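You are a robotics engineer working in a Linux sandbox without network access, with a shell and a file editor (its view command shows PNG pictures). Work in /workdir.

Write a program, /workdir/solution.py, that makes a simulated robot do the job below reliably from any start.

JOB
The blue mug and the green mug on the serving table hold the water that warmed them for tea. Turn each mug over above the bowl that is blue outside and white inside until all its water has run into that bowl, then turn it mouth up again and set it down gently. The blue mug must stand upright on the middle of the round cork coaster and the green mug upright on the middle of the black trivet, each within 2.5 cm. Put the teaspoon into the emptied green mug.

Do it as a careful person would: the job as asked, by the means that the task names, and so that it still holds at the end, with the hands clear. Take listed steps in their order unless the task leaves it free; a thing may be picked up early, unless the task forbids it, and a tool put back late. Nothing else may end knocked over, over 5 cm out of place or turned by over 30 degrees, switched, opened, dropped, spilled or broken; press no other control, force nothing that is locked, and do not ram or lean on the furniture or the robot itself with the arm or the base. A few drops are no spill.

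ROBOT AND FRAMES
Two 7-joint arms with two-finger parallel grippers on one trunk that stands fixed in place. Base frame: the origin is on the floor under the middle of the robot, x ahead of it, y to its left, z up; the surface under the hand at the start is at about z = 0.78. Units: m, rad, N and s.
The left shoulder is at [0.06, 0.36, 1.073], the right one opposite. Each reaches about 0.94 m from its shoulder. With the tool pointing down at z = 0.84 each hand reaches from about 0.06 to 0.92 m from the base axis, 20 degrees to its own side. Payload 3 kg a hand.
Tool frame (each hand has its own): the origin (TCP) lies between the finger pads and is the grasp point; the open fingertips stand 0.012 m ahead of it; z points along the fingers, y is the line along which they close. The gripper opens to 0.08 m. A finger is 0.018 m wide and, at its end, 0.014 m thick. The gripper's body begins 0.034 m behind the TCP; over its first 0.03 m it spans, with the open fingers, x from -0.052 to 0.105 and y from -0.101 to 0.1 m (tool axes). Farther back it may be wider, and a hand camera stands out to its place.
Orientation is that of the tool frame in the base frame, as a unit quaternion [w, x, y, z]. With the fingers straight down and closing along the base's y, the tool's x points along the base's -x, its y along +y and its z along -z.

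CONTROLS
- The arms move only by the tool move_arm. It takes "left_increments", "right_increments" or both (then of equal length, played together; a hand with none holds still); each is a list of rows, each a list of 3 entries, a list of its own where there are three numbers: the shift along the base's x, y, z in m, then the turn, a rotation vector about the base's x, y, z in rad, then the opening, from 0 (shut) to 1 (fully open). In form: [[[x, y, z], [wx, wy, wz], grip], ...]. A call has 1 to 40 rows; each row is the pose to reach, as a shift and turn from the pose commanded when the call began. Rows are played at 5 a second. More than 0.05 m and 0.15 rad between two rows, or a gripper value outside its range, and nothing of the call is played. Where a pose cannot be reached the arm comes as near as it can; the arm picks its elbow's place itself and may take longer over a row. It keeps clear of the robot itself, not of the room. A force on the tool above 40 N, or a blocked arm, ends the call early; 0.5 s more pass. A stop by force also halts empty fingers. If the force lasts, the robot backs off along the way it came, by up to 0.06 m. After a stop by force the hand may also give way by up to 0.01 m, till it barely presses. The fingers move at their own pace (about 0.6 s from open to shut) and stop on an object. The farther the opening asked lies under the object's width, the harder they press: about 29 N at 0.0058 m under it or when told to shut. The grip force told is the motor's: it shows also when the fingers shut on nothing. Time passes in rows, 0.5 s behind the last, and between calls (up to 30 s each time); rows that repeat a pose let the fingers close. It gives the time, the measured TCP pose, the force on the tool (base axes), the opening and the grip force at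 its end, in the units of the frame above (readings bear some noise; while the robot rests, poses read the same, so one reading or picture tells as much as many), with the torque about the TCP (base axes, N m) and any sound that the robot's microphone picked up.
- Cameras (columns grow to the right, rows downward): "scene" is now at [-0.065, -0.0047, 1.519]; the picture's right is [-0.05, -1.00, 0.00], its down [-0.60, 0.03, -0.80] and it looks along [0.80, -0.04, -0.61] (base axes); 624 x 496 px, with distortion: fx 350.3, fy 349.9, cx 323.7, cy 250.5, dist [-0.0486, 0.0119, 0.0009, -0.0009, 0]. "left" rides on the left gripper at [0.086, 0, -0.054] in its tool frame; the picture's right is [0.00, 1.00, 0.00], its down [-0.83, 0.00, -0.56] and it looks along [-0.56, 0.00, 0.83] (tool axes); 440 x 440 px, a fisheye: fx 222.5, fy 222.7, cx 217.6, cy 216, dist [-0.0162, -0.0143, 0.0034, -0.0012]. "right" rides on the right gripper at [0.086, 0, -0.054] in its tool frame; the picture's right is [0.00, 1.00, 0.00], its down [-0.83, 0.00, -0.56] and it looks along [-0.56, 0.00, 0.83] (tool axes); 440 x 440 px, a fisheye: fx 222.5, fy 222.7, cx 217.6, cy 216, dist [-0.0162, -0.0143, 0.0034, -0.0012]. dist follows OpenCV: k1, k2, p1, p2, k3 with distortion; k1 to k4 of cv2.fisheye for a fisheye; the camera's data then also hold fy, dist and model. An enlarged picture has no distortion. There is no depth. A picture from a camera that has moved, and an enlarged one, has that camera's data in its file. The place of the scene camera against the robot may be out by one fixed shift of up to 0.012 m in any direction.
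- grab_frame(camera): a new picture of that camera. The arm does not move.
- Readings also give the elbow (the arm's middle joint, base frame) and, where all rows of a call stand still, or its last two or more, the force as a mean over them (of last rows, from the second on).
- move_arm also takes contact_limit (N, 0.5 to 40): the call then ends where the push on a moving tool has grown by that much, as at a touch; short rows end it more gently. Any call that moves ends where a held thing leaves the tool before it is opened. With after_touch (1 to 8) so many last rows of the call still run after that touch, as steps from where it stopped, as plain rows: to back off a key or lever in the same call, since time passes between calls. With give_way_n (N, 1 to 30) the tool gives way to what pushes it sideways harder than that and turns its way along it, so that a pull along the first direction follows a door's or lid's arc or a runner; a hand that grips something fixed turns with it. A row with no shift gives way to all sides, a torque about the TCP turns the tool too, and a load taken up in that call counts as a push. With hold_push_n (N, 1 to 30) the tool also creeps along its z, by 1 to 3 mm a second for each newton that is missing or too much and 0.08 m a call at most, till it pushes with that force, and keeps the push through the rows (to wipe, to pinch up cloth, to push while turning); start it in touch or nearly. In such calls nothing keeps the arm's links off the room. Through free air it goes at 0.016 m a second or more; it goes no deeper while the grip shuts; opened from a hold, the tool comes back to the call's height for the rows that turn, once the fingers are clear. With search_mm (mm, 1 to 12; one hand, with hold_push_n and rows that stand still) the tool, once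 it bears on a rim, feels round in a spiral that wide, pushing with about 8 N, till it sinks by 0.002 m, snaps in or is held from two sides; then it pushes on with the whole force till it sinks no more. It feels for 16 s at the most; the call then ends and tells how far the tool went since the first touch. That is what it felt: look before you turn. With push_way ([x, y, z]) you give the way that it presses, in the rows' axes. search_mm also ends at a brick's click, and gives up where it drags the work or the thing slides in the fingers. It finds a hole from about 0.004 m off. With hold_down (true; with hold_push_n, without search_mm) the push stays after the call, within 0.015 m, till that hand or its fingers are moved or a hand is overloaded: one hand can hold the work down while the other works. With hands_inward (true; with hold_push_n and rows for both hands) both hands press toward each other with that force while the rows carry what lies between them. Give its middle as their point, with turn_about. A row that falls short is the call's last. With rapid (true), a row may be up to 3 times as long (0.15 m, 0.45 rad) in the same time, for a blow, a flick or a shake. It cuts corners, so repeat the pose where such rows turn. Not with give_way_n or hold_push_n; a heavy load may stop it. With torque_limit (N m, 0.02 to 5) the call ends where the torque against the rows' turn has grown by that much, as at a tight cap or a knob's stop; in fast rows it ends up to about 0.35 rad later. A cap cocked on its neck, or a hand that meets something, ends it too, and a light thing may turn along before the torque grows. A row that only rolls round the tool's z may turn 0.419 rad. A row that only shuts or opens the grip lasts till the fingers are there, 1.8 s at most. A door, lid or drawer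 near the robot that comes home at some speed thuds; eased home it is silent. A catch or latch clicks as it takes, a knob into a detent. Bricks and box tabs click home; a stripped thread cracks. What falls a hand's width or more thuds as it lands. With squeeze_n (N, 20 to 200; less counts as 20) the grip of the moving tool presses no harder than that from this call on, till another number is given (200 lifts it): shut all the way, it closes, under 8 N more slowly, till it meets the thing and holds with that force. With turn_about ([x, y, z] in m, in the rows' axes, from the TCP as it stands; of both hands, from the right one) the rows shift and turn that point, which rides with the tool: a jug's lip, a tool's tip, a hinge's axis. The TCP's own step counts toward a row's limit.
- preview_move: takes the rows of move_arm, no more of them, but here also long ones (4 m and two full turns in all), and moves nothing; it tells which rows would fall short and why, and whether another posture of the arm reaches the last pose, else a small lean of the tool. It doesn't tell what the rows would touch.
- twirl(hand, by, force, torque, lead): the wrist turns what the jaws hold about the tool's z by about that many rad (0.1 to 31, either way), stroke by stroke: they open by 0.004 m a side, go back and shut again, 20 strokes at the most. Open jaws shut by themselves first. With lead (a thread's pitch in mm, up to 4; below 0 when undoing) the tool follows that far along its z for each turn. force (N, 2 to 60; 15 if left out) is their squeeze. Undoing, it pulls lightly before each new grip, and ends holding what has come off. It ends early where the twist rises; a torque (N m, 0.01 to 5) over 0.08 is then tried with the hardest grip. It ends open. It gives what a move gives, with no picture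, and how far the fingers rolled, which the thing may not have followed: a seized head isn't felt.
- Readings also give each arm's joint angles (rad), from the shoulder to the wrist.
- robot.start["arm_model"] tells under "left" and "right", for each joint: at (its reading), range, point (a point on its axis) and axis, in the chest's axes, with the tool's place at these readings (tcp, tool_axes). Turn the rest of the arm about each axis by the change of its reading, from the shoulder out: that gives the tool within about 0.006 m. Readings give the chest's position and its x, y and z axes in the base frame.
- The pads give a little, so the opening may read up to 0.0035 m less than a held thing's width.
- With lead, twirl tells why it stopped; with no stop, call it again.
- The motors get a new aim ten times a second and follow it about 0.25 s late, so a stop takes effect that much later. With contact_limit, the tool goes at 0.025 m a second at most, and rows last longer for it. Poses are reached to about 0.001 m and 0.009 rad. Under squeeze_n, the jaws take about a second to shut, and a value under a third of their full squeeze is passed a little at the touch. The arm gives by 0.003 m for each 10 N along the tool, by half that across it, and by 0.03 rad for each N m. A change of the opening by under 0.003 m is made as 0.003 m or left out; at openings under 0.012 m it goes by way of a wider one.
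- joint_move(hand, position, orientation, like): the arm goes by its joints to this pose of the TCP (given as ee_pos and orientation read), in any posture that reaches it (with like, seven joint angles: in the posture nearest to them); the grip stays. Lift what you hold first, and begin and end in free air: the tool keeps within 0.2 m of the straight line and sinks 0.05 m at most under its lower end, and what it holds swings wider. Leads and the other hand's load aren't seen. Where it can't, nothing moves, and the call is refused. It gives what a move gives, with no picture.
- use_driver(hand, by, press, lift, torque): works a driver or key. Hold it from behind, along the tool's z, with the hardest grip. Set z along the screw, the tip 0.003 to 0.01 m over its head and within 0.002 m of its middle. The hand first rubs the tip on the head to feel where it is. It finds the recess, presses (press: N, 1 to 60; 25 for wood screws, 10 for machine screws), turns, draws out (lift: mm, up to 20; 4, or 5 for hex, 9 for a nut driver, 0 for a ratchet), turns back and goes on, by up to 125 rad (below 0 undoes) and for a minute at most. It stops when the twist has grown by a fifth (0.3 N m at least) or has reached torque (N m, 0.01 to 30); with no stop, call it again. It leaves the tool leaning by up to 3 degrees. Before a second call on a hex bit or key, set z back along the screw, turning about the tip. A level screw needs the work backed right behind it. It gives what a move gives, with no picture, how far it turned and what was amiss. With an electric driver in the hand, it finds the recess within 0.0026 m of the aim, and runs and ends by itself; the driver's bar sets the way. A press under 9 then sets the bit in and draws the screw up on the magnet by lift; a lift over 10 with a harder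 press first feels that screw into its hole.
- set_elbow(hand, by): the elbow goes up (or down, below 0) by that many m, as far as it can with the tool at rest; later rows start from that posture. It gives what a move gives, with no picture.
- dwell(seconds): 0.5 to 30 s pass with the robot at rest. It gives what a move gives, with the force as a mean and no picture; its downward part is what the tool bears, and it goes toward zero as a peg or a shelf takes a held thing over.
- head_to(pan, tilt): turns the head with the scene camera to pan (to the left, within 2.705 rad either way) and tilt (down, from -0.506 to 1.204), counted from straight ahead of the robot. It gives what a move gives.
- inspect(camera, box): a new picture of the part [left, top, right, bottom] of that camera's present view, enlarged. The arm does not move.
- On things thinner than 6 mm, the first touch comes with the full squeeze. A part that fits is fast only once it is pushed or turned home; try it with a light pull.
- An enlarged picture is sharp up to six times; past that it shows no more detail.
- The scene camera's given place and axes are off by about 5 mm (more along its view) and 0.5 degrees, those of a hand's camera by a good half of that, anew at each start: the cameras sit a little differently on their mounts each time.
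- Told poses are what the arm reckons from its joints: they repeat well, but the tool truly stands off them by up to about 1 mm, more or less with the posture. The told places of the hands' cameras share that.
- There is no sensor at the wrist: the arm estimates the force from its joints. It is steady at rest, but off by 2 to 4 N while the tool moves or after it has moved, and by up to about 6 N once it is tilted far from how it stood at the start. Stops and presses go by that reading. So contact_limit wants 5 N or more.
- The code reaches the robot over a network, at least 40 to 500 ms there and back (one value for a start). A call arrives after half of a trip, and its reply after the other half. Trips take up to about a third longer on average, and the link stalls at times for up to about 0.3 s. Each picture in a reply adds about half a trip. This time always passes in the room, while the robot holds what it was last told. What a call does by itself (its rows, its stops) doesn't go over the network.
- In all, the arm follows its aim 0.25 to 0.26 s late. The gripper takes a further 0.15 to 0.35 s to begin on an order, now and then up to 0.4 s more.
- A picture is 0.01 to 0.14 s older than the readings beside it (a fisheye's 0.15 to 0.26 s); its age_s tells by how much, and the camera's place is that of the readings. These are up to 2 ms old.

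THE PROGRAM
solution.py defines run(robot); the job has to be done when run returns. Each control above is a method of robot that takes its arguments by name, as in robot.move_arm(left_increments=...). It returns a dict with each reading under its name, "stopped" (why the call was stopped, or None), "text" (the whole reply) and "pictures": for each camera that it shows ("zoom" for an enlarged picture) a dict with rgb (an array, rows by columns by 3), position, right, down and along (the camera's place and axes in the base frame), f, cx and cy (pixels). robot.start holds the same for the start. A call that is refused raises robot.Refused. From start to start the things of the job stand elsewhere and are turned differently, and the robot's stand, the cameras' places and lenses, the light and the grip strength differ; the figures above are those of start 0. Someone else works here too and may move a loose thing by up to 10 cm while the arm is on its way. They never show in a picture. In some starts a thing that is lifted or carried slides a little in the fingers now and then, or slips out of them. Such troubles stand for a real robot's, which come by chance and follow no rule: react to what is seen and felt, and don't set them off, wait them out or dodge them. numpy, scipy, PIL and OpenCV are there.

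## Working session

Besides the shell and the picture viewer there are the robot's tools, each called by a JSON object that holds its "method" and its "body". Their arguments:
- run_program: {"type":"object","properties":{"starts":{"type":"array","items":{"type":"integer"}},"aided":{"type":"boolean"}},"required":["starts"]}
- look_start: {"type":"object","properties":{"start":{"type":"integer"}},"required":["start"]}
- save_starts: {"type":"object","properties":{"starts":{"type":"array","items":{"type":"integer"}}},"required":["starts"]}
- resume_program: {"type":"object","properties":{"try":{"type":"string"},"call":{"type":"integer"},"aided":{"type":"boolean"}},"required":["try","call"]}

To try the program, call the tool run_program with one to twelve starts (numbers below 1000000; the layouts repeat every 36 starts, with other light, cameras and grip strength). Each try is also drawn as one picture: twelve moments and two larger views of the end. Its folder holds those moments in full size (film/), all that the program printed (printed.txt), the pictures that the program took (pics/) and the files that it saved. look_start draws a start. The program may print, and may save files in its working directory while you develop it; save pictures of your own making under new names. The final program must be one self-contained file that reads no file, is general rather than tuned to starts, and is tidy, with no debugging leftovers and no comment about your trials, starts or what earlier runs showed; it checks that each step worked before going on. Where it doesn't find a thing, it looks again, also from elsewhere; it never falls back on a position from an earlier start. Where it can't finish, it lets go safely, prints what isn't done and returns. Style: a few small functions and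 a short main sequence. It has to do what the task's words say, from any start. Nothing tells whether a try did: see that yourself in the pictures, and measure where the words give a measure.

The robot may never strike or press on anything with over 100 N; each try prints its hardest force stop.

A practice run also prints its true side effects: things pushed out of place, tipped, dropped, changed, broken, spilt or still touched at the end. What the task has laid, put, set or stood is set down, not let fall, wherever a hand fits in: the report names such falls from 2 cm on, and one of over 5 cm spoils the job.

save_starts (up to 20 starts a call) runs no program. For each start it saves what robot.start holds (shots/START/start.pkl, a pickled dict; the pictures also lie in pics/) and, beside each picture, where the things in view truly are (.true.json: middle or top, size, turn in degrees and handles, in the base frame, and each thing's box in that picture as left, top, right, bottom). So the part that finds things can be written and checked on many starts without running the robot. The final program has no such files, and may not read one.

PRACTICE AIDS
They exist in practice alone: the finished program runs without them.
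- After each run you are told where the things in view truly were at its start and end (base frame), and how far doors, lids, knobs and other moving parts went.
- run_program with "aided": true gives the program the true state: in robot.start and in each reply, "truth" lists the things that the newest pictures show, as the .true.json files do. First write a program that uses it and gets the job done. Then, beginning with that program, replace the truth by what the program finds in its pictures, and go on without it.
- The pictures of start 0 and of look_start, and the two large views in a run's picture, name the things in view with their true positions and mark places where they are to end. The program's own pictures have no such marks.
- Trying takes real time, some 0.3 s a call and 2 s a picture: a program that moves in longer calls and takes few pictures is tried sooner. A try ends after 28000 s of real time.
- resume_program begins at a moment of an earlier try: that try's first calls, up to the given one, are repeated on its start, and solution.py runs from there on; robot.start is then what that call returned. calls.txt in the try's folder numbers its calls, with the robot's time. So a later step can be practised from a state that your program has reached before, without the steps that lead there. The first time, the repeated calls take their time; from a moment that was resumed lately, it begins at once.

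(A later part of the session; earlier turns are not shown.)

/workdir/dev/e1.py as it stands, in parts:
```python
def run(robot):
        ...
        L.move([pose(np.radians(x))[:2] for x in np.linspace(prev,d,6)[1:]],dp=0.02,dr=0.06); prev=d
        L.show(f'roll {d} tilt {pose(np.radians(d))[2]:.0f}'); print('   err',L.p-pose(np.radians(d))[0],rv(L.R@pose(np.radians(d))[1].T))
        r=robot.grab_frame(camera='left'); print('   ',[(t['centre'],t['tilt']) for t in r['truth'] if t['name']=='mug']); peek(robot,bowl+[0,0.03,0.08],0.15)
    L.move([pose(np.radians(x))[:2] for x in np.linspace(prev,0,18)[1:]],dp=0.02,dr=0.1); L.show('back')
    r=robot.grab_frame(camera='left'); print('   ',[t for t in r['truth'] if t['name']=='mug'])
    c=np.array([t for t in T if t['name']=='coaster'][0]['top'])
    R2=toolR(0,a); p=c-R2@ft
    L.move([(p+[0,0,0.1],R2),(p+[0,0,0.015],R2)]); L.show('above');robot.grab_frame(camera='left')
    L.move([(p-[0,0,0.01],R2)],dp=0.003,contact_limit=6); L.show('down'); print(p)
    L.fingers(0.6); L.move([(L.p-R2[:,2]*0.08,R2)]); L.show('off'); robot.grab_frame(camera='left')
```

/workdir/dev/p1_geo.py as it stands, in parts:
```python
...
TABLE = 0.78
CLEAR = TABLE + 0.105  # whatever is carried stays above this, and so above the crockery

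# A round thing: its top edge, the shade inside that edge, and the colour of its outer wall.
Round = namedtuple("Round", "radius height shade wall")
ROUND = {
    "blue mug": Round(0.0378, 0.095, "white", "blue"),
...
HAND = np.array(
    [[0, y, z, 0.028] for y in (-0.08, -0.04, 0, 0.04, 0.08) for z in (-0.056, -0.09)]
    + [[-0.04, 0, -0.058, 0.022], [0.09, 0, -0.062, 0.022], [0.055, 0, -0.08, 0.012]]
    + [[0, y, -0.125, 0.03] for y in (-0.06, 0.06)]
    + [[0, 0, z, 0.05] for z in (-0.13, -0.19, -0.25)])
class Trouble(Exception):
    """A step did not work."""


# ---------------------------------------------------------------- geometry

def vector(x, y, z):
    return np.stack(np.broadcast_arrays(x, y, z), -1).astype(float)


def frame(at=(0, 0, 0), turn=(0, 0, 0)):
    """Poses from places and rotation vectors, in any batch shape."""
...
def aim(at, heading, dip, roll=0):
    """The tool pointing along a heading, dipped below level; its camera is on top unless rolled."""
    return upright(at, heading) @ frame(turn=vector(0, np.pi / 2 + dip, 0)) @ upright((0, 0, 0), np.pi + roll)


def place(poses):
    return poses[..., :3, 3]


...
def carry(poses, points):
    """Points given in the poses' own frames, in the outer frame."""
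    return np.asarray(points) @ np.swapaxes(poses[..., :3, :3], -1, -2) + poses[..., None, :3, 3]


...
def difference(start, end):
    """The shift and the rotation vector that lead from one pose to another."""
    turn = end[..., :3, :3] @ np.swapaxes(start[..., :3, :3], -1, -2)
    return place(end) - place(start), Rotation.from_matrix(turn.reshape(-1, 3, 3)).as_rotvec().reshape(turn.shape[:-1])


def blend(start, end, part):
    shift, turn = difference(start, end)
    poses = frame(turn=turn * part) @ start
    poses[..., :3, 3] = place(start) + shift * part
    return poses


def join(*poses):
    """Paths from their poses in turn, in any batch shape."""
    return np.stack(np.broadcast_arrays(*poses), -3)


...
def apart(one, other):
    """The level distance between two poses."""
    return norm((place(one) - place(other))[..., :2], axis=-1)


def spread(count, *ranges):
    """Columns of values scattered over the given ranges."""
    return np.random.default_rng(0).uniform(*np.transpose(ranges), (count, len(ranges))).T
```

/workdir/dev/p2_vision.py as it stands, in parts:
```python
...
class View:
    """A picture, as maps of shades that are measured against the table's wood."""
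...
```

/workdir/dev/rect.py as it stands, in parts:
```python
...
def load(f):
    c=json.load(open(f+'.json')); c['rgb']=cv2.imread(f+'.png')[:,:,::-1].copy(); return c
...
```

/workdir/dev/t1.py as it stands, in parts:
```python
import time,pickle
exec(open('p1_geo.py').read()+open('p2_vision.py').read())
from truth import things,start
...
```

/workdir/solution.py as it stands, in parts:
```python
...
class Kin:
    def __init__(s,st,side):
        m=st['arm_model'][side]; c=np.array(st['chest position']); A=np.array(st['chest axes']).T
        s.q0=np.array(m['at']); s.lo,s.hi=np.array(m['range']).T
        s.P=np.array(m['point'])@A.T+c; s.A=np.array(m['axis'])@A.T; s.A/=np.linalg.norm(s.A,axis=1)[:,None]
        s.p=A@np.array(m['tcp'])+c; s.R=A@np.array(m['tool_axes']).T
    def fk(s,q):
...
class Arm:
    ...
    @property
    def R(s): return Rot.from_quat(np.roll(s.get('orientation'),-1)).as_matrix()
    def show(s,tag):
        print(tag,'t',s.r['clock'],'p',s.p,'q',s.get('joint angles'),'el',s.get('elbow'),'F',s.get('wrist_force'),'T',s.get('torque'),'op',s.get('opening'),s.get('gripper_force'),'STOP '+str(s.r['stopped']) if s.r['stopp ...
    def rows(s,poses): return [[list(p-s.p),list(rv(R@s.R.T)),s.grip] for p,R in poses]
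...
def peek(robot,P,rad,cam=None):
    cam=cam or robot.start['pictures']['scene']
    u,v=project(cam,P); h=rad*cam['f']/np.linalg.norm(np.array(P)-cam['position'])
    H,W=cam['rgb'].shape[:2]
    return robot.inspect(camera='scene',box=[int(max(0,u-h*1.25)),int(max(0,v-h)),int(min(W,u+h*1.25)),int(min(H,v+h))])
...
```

View /workdir/dev/v.png

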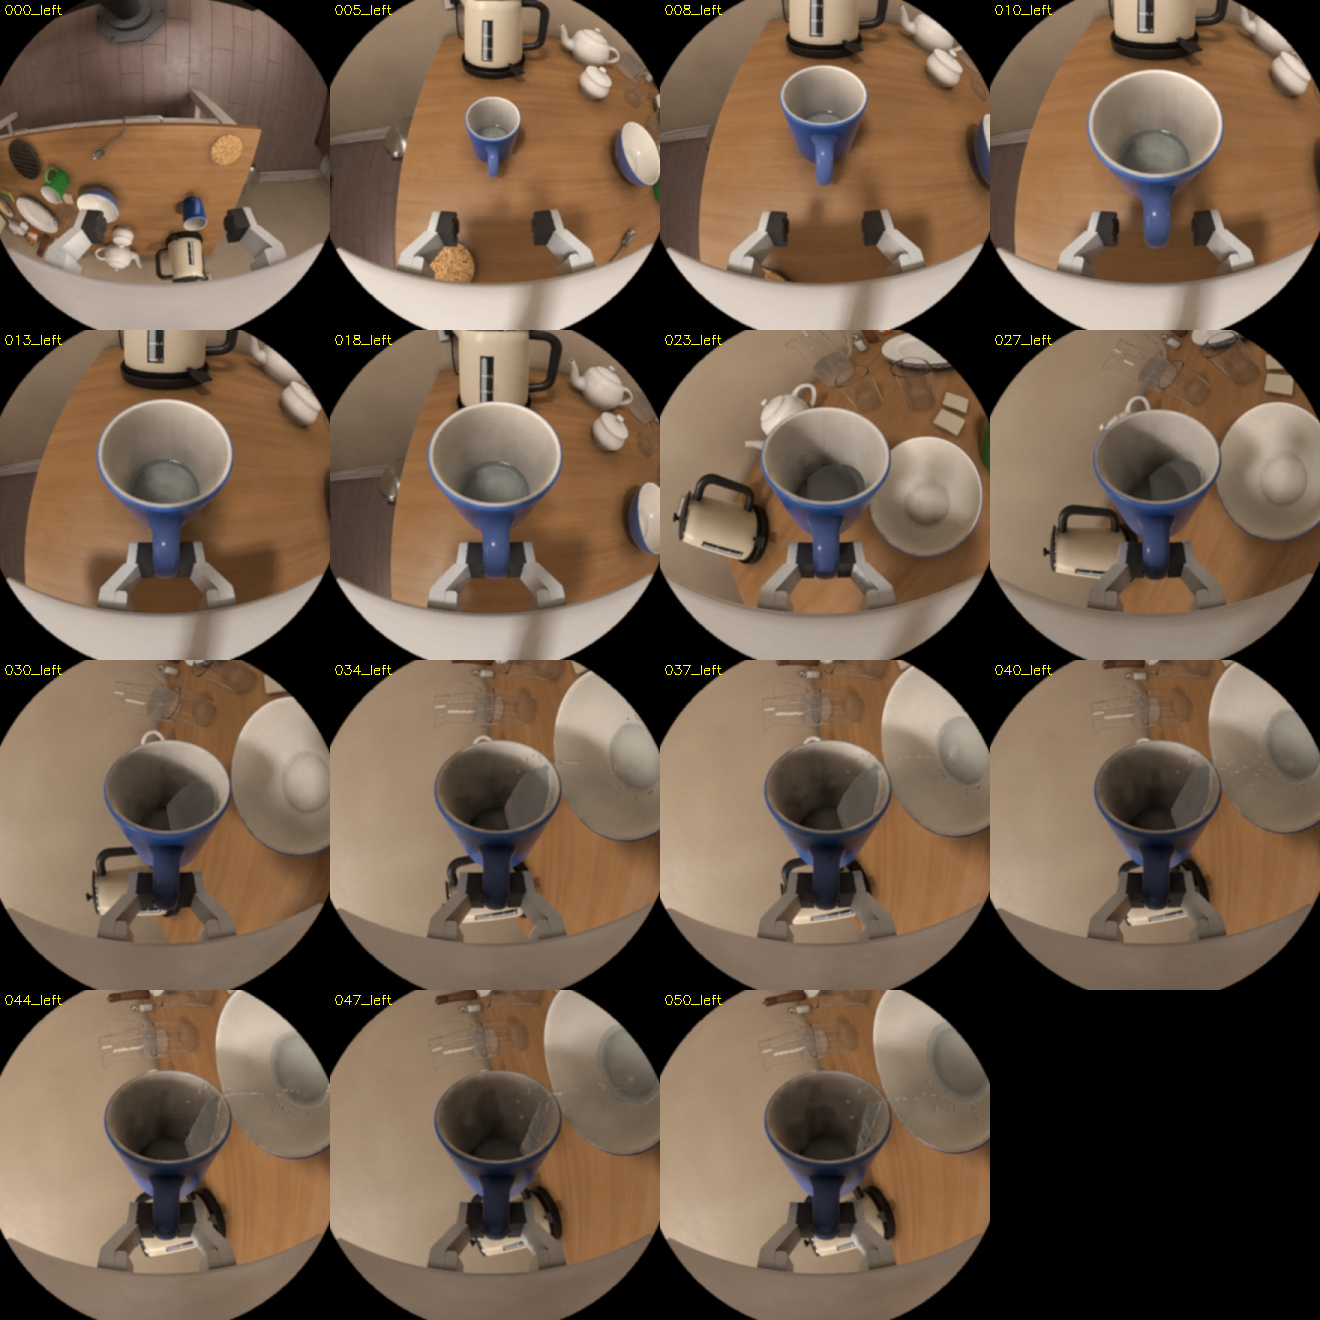

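```bash
cd /workdir/dev; cat > p3_arm.py <<'E'
# ---------------------------------------------------------------- the arms

def from_axes(at, axes):
    pose = frame(at)
    pose[:3, :3] = np.transpose(axes)
    return pose


def clearance(centres, radii, crockery):
    """The least gap between balls and upright cylinders (x, y, radius, top)."""
    x, y, z = np.moveaxis(centres[..., None], -2, 0)
    out, up = np.hypot(x - crockery[:, 0], y - crockery[:, 1]) - crockery[:, 2], z - crockery[:, 3]
    gaps = np.where((out > 0) & (up > 0), np.hypot(out, up), np.maximum(out, up))
    return (gaps.min(-1) - radii).min(-1)


class Model:
    """An arm's joints, for trying out whole batches of paths before one of them is driven."""

    def __init__(self, start, side):
        told = start["arm_model"][side]
        chest = from_axes(start["chest position"], start["chest axes"])
        self.zero, self.tool = np.array(told["at"]), chest @ from_axes(told["tcp"], told["tool_axes"])
        self.points, self.axes = carry(chest, told["point"]), np.array(told["axis"]) @ chest[:3, :3].T
        self.shoulder = self.points[0]
        self.low, self.high = np.transpose(told["range"])
        self.low[3] = STRAIGHT_ELBOW
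        self.twists = np.zeros((7, 4, 4))
        self.twists[:, :3, :3] = np.cross(np.eye(3), self.axes[:, None])
        self.twists[:, :3, 3] = np.cross(self.points, self.axes)

    def forward(self, joints):
        """The tool's pose, and a point and the axis of each joint."""
        links = [np.broadcast_to(np.eye(4), (len(joints), 4, 4))]
        for twist, angle in zip(self.twists, (joints - self.zero).T[..., None, None]):
            links.append(links[-1] @ (np.eye(4) + np.sin(angle) * twist + (1 - np.cos(angle)) * (twist @ twist)))
        turns = np.stack(links[1:], 1)
        points = np.einsum("njab,jb->nja", turns[..., :3, :3], self.points) + place(turns)
        return links[-1] @ self.tool, points, np.einsum("njab,jb->nja", turns[..., :3, :3], self.axes)

    def toward(self, joints, goals):
        """One least-motion step of the joints toward the goals."""
        tool, points, axes = self.forward(joints)
        shift, turn = difference(tool, goals)
        rates = np.concatenate([np.cross(axes, place(tool)[:, None] - points), 0.3 * axes], 2)
        errors = np.concatenate([shift, 0.3 * turn], 1)[..., None]
        step = (rates @ np.linalg.solve(np.swapaxes(rates, 1, 2) @ rates + 1e-4 * np.eye(6), errors))[..., 0]
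        return joints + step / np.maximum(1, np.abs(step).max(1, keepdims=True) / 0.5)

    def postures(self, goals):
        """Assorted postures that reach the goals, as far as there are any."""
        joints = spread(len(goals), (-1.5, 1), (0.3, 1.4), (-1, 1.5), (1, 2), *np.c_[self.low, self.high][4:]).T
        for _ in range(25):
            joints = np.clip(self.toward(joints, goals), self.low + 0.25, self.high - 0.25)
        return self.toward(joints, goals)

    def room(self, joints, goals, crockery):
        """How far postures are from trouble: in rad from a joint's limit, in dm from a thing."""
        tool, points, axes = self.forward(joints)
        shift, turn = difference(tool, goals)
        elbow, wrist = points[:, 3], points[:, 5]
        arm = np.stack([wrist + 0.06 * axes[:, 5], wrist - 0.06 * axes[:, 5], 0.6 * wrist + 0.4 * elbow], 1)
        return np.min([np.minimum(joints - self.low, self.high - joints).min(1),
                       1 - 200 * norm(shift, axis=1) - 50 * norm(turn, axis=1),
                       10 * clearance(carry(goals, HAND[:, :3]), HAND[:, 3], crockery) + 0.1,
                       10 * clearance(arm, 0.065, crockery),
                       5 * (elbow[:, 1] * np.sign(self.shoulder[1]) - 0.18)], 0)

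    def follow(self, joints, paths, crockery):
        """The postures at the ends of the paths, and the least room along each."""
        joints = np.array(np.broadcast_to(joints, (len(paths), 7)))
        room = self.room(joints, paths[:, 0], crockery)
        for leg in range(1, paths.shape[1]):
            alive = np.flatnonzero(room > 0)
            if not len(alive):
                break
            start, end = paths[alive, leg - 1], paths[alive, leg]
            count = int(strides(start, end, 0.05, 0.2).max()) + 1
            for part in np.arange(1, count + 1) / count:
                goals, before = blend(start, end, part), joints[alive]
                joints[alive] = after = self.toward(self.toward(before, goals), goals)
                whirl = np.abs(after - before).max(1)
                room[alive] = np.min([room[alive], self.room(after, goals, crockery), 0.9 - whirl], 0)
        return joints, room


def best(room, cost):
    """The option that is cheapest among those with ample room."""
    if room.max() <= 0:
        raise OutOfReach("the arm has no room for that")
    return np.argmax(np.where(room > 0, np.minimum(room, 0.35) - cost, -np.inf))


class Arm:
    """An arm of the robot with its latest readings."""

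    def __init__(self, robot, side):
        self.robot, self.side, self.model = robot, side, Model(robot.start, side)
        self.outward = np.sign(self.model.shoulder[1])
        self.reading, self.grip = robot.start, 1.0
        self.load = None

    def read(self, name):
        return np.array(self.reading[f"{self.side}_{name}"])

    @property
    def pose(self):
        return frame(self.read("ee_pos"), Rotation.from_quat(np.roll(self.read("orientation"), -1)).as_rotvec())

    def bearing(self, pose):
        """The heading from the shoulder to a pose."""
        way = place(pose) - self.model.shoulder
        return np.arctan2(way[..., 1], way[..., 0])

    def view(self):
        return View(self.robot.grab_frame(camera=self.side)["pictures"][self.side])

    def choose(self, paths, crockery, cost=0):
        """The index of the best of these paths to drive from here."""
        joints = self.read("joint angles")
        here = np.broadcast_to(self.model.forward(joints[None])[0], (len(paths), 1, 4, 4))
        return best(self.model.follow(joints, np.concatenate([here, paths], 1), crockery)[1], cost)

    def enter(self, paths, crockery, cost=0):
        """Go to the start of the best of these paths, in a posture that suits it; give its index."""
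        backward = np.concatenate([paths[:, ::-1], overhead(paths[:, :1])], 1)
        joints, room = self.model.follow(self.model.postures(backward[:, 0]), backward, crockery)
        choice = best(room, cost)
        self.swing(backward[choice, -1], joints[choice])
        self.move(paths[choice, :1])
        return choice

    def swing(self, pose, posture):
        """Go by the joints to a pose high above the table."""
        if place(self.pose)[2] < HIGH - 0.02:
            self.move([overhead(self.pose)], strict=False)
        orientation = np.roll(Rotation.from_matrix(pose[:3, :3]).as_quat(), 1)
        self.reading = self.robot.joint_move(hand=self.side, position=place(pose).tolist(),
                                             orientation=orientation.tolist(), like=list(map(float, posture)))

    def park(self):
        pose = aim((0.6, 0.6 * self.outward, HIGH), 0, 0.6)
        if apart(self.pose, pose) > 0.02:
            self.swing(pose, PARKED)

    def play(self, shifts, turns, **options):
        rows = [[shift.tolist(), turn.tolist(), self.grip] for shift, turn in zip(shifts, turns)]
        self.reading = self.robot.move_arm(**{f"{self.side}_increments": rows}, **options)

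    def fingers(self, grip):
        self.grip = grip
        self.play(np.zeros((4, 3)), np.zeros((4, 3)))

    def move(self, path, speed=1.0, touch=None, strict=True):
        """Drive through the poses of a path. With touch (N), tell whether a touch ended it."""
        poses = paced(np.concatenate([[self.pose], path]), speed)
        for batch in np.array_split(poses, (len(poses) + 39) // 40):
            self.play(*difference(self.pose, batch), **({"contact_limit": touch} if touch else {}))
            if self.load and self.read("opening") < 0.002:
                raise Trouble(f"the {self.load.name} has slipped out of the fingers")
            if self.reading["stopped"]:
                if touch or not strict:
                    return True
                raise Trouble(f"the {self.side} arm was stopped: {self.reading['stopped']}")
            if strict and strides(self.pose, batch[-1], 0.012, 0.08) > 1:
                raise Trouble(f"the {self.side} arm falls short")
        return False


E
python3 - <<'E'
import re
s=open('p1_geo.py').read()
s=s.replace('''CLEAR = TABLE + 0.105  # whatever is carried stays above this, and so above the crockery
''','''CLEAR = TABLE + 0.105  # whatever is carried stays above this, and so above the crockery
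HIGH = TABLE + 0.3  # the arms change their posture at this height
STRAIGHT_ELBOW = 0.5
PARKED = (-1.76, 0.39, 1.14, 2.08, -2.06, -0.3, -1.75)
''')
s=s.replace('''    """A step did not work."""
''','''    """A step did not work."""


class OutOfReach(Trouble):
    """None of the paths tried suits the arm."""
''')
s=s.replace('''def join(*poses):''','''def strides(start, end, length, angle):
    """How many steps of at most that length and angle lead from one pose to another."""
    shift, turn = difference(start, end)
    return np.maximum(norm(shift, axis=-1) / length, norm(turn, axis=-1) / angle)


def paced(path, speed):
    """Poses along a path, one for each row of a move, that start and end softly."""
    marks = np.cumsum(np.r_[0, strides(path[:-1], path[1:], 0.03 * speed, 0.12 * speed) + 1e-6])
    rows = np.arange(1, int(marks[-1]) + 4)
    done = np.cumsum(np.minimum(np.minimum(rows, rows[::-1]), 3))
    at = np.interp(done / done[-1] * marks[-1], marks, np.arange(len(path)))
    leg = np.minimum(at.astype(int), len(path) - 2)
    return blend(path[leg], path[leg + 1], (at - leg)[:, None])


def overhead(poses):
    """The poses taken up high, and back from the tall things at the table's far side."""
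    return frame(vector(np.minimum(0.7 - place(poses)[..., 0], 0), 0, HIGH - place(poses)[..., 2])) @ poses


def join(*poses):''')
open('p1_geo.py','w').write(s)
E
cat > build.sh <<'E'
#!/bin/sh
cd /workdir/dev
cat p1_geo.py p2_vision.py p3_arm.py p4_job.py > ../solution.py
if [ "$1" = dbg ]; then cat dbg.py >> ../solution.py; fi
python3 -m py_compile ../solution.py; rm -rf ../__pycache__
E
chmod +x build.sh; python3 -c "import scipy,numpy,cv2,sys; print(scipy.__version__,numpy.__version__,cv2.__version__,sys.version)"; cat ../runs/004_start0/printed.txt | cut -c1-260 | head -60
```

```text
1.16.1 2.3.5 4.12.0 3.13.15 (main, Aug  5 2026, 12:25:43) [GCC 15.3.0]
jump t 9.4 p [0.693 0.312 0.967] q [-1.054  0.581  1.108  2.135 -2.386  0.394 -1.159] el [0.225 0.501 1.317] F [ 0.2 -0.3  0.8] T [0.22 0.25 0.07] op 0.048 0.0 
pre t 12.0 p [0.725 0.312 0.883] q [-0.908  0.845  0.977  2.005 -2.534  0.504 -1.176] el [0.278 0.528 1.248] F [-0.1  0.5  1.2] T [0.07 0.3  0.03] op 0.048 0.0 
at t 14.5 p [0.776 0.312 0.849] q [-0.778  1.     0.892  1.787 -2.546  0.478 -1.236] el [0.314 0.521 1.2  ] F [0.2 0.8 0.5] T [-0.02  0.3  -0.04] op 0.048 0.1 
shut t 16.8 p [0.776 0.312 0.849] q [-0.778  1.     0.89   1.787 -2.545  0.48  -1.237] el [0.314 0.52  1.2  ] F [0.2 0.5 0.5] T [ 0.01  0.36 -0.05] op 0.0138 29.1 
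lift t 20.2 p [0.775 0.312 0.949] q [-0.829  0.785  0.942  1.847 -2.292  0.389 -1.356] el [0.283 0.505 1.262] F [ 0.8  0.4 -3. ] T [0.15 0.47 0.03] op 0.0138 28.6 
dwell t 21.9 p [0.775 0.312 0.949] q [-0.829  0.785  0.942  1.847 -2.292  0.389 -1.356] el [0.283 0.505 1.262] F [ 0.8  0.5 -2.9] T [0.15 0.46 0.02] op 0.0138 28.7 
clock: 21.9
left_ee_pos: [0.775, 0.3121, 0.9486]
left_orientation: [0.001, 0.886, 0.0, 0.464]
left_wrist_force: [0.8, 0.5, -2.9]
left_mean force: [0.78, 0.36, -2.97]
left_torque: [0.15, 0.46, 0.02]
left_opening: 0.0138
left_gripper_force: 28.7
left_joint angles: [-0.829, 0.785, 0.942, 1.847, -2.292, 0.389, -1.356]
left_elbow: [0.2829, 0.505, 1.2618]
right_ee_pos: [0.4504, -0.4998, 1.1501]
right_orientation: [0.0, 0.001, 1.0, 0.0]
right_wrist_force: [-0.6, 0.4, -0.4]
right_mean force: [-0.59, 0.38, -0.41]
right_torque: [-0.2, 0.13, 0.0]
right_opening: 0.08
right_gripper_force: 0.1
right_joint angles: [-0.059, -0.469, -0.243, 2.327, -0.113, 1.274, -0.243]
right_elbow: [-0.0131, -0.3758, 1.3911]
chest position: [0.0, -0.0002, 1.073]
chest axes: [[1.0, 0.0, -0.0001], [0.0, 1.0, 0.0], [0.0001, 0.0, 1.0]]
head pan, tilt: [-0.049, 0.649]
[{'name': 'mug', 'centre': [0.822, 0.312, 0.926], 'size': [0.116, 0.078, 0.095], 'yaw': 180.0, 'tilt': 1, 'foot_top_z': [0.877, 0.975], 'handles': [[0.769, 0.312, 0.935]]}, {'name': 'mug', 'centre': [0.705, -0.154, 0.827], 'size': [0.116, 0.078, 0.095], 'yaw':
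over t 26.4 p [0.769 0.071 0.947] q [-0.45   0.958  0.932  1.634 -2.152  0.297 -1.684] el [0.347 0.425 1.215] F [-0.6  0.3 -3.3] T [ 0.04  0.4  -0.06] op 0.0138 28.8 
roll 40 tilt 36 t 30.4 p [0.803 0.086 0.955] q [-0.38   0.984  0.859  1.463 -2.566  0.197 -1.974] el [0.355 0.411 1.203] F [ 0.4 -1.5 -0.9] T [ 0.32  0.75 -0.08] op 0.0138 28.9 
   err [ 0.    -0.     0.001] [0.    0.008 0.   ]
    [([0.845, 0.062, 0.935], 35), ([0.705, -0.154, 0.827], 0)]
roll 60 tilt 54 t 34.5 p [0.81  0.087 0.951] q [-0.386  1.009  0.894  1.452 -2.864  0.244 -2.068] el [0.358 0.411 1.197] F [ 0.   0.5 -2.6] T [ 0.25  0.71 -0.08] op 0.0138 29.0 
   err [-0.    -0.001 -0.   ] [-0.001 -0.001 -0.005]
    [([0.852, 0.062, 0.933], 53), ([0.705, -0.154, 0.827], 0)]
roll 75 tilt 68 t 37.4 p [0.811 0.086 0.947] q [-0.583  1.319  1.211  1.513 -2.862  0.386 -2.744] el [0.364 0.468 1.123] F [ 1.   0.1 -2. ] T [ 0.24  0.67 -0.14] op 0.0139 29.4 
   err [ 0. -0. -0.] [ 0.001 -0.002  0.005]
    [([0.854, 0.062, 0.931], 67), ([0.705, -0.154, 0.827], 0)]
roll 90 tilt 82 t 40.9 p [0.809 0.082 0.943] q [-0.677  1.719  1.478  1.552 -2.857  0.471 -3.437] el [0.354 0.491 1.019] F [-0.1 -0.7 -0.8] T [0.4  0.78 0.07] op 0.0139 29.0 
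   err [0.002 0.002 0.004] [-0.034  0.053  0.005]
    [([0.853, 0.058, 0.927], 78), ([0.705, -0.154, 0.827], 0)]
roll 105 tilt 96 t 43.0 p [0.81  0.082 0.943] q [-0.674  1.717  1.477  1.546 -2.859  0.464 -3.478] el [0.355 0.49  1.019] F [-0.6 -1.4 -2.3] T [0.29 0.65 0.08] op 0.0139 29.3 
   err [0.009 0.009 0.004] [-0.198  0.196  0.049]
    [([0.853, 0.058, 0.927], 81), ([0.705, -0.154, 0.827], 0)]
roll 120 tilt 110 t 45.2 p [0.808 0.081 0.944] q [-0.674  1.719  1.48   1.55  -2.862  0.464 -3.533] el [0.355 0.49  1.019] F [ 0.1 -1.2 -2.3] T [ 0.2   0.68 -0.03] op 0.0139 28.8 
   err [ 0.018  0.016 -0.005] [-0.361  0.335  0.078]
    [([0.852, 0.056, 0.928], 83), ([0.705, -0.154, 0.827], 0)]
roll 135 tilt 123 t 47.3 p [0.807 0.079 0.947] q [-0.675  1.719  1.484  1.557 -2.85   0.471 -3.599] el [0.354 0.49  1.019] F [-0.2 -0.4 -3.1] T [ 0.17  0.49 -0.07] op 0.0139 29.2 
   err [ 0.03   0.024 -0.008] [-0.525  0.478  0.098]
    [([0.85, 0.055, 0.93], 86), ([0.705, -0.154, 0.827], 0)]
roll 150 tilt 135 t 49.6 p [0.806 0.077 0.949] q [-0.677  1.717  1.485  1.566 -2.862  0.48  -3.63 ] el [0.354 0.491 1.02 ] F [ 0.3  0.9 -1.9] T [ 0.19  0.67 -0.27] op 0.0139 28.8 
   err [ 0.044  0.031 -0.008] [-0.704  0.612  0.109]
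    [([0.849, 0.054, 0.933], 88), ([0.705, -0.154, 0.827], 0)]
roll 170 tilt 144 t 51.7 p [0.805 0.076 0.951] q [-0.675  1.703  1.478  1.567 -2.861  0.476 -3.639] el [0.355 0.491 1.024] F [-0.4  0.5 -2.3] T [ 0.24  0.62 -0.07] op 0.0139 28.2 
   err [ 0.055  0.036 -0.009] [-1.002  0.736  0.151]
    [([0.848, 0.053, 0.934], 89), ([0.705, -0.154, 0.827], 0)]
Traceback (most recent call last):
```

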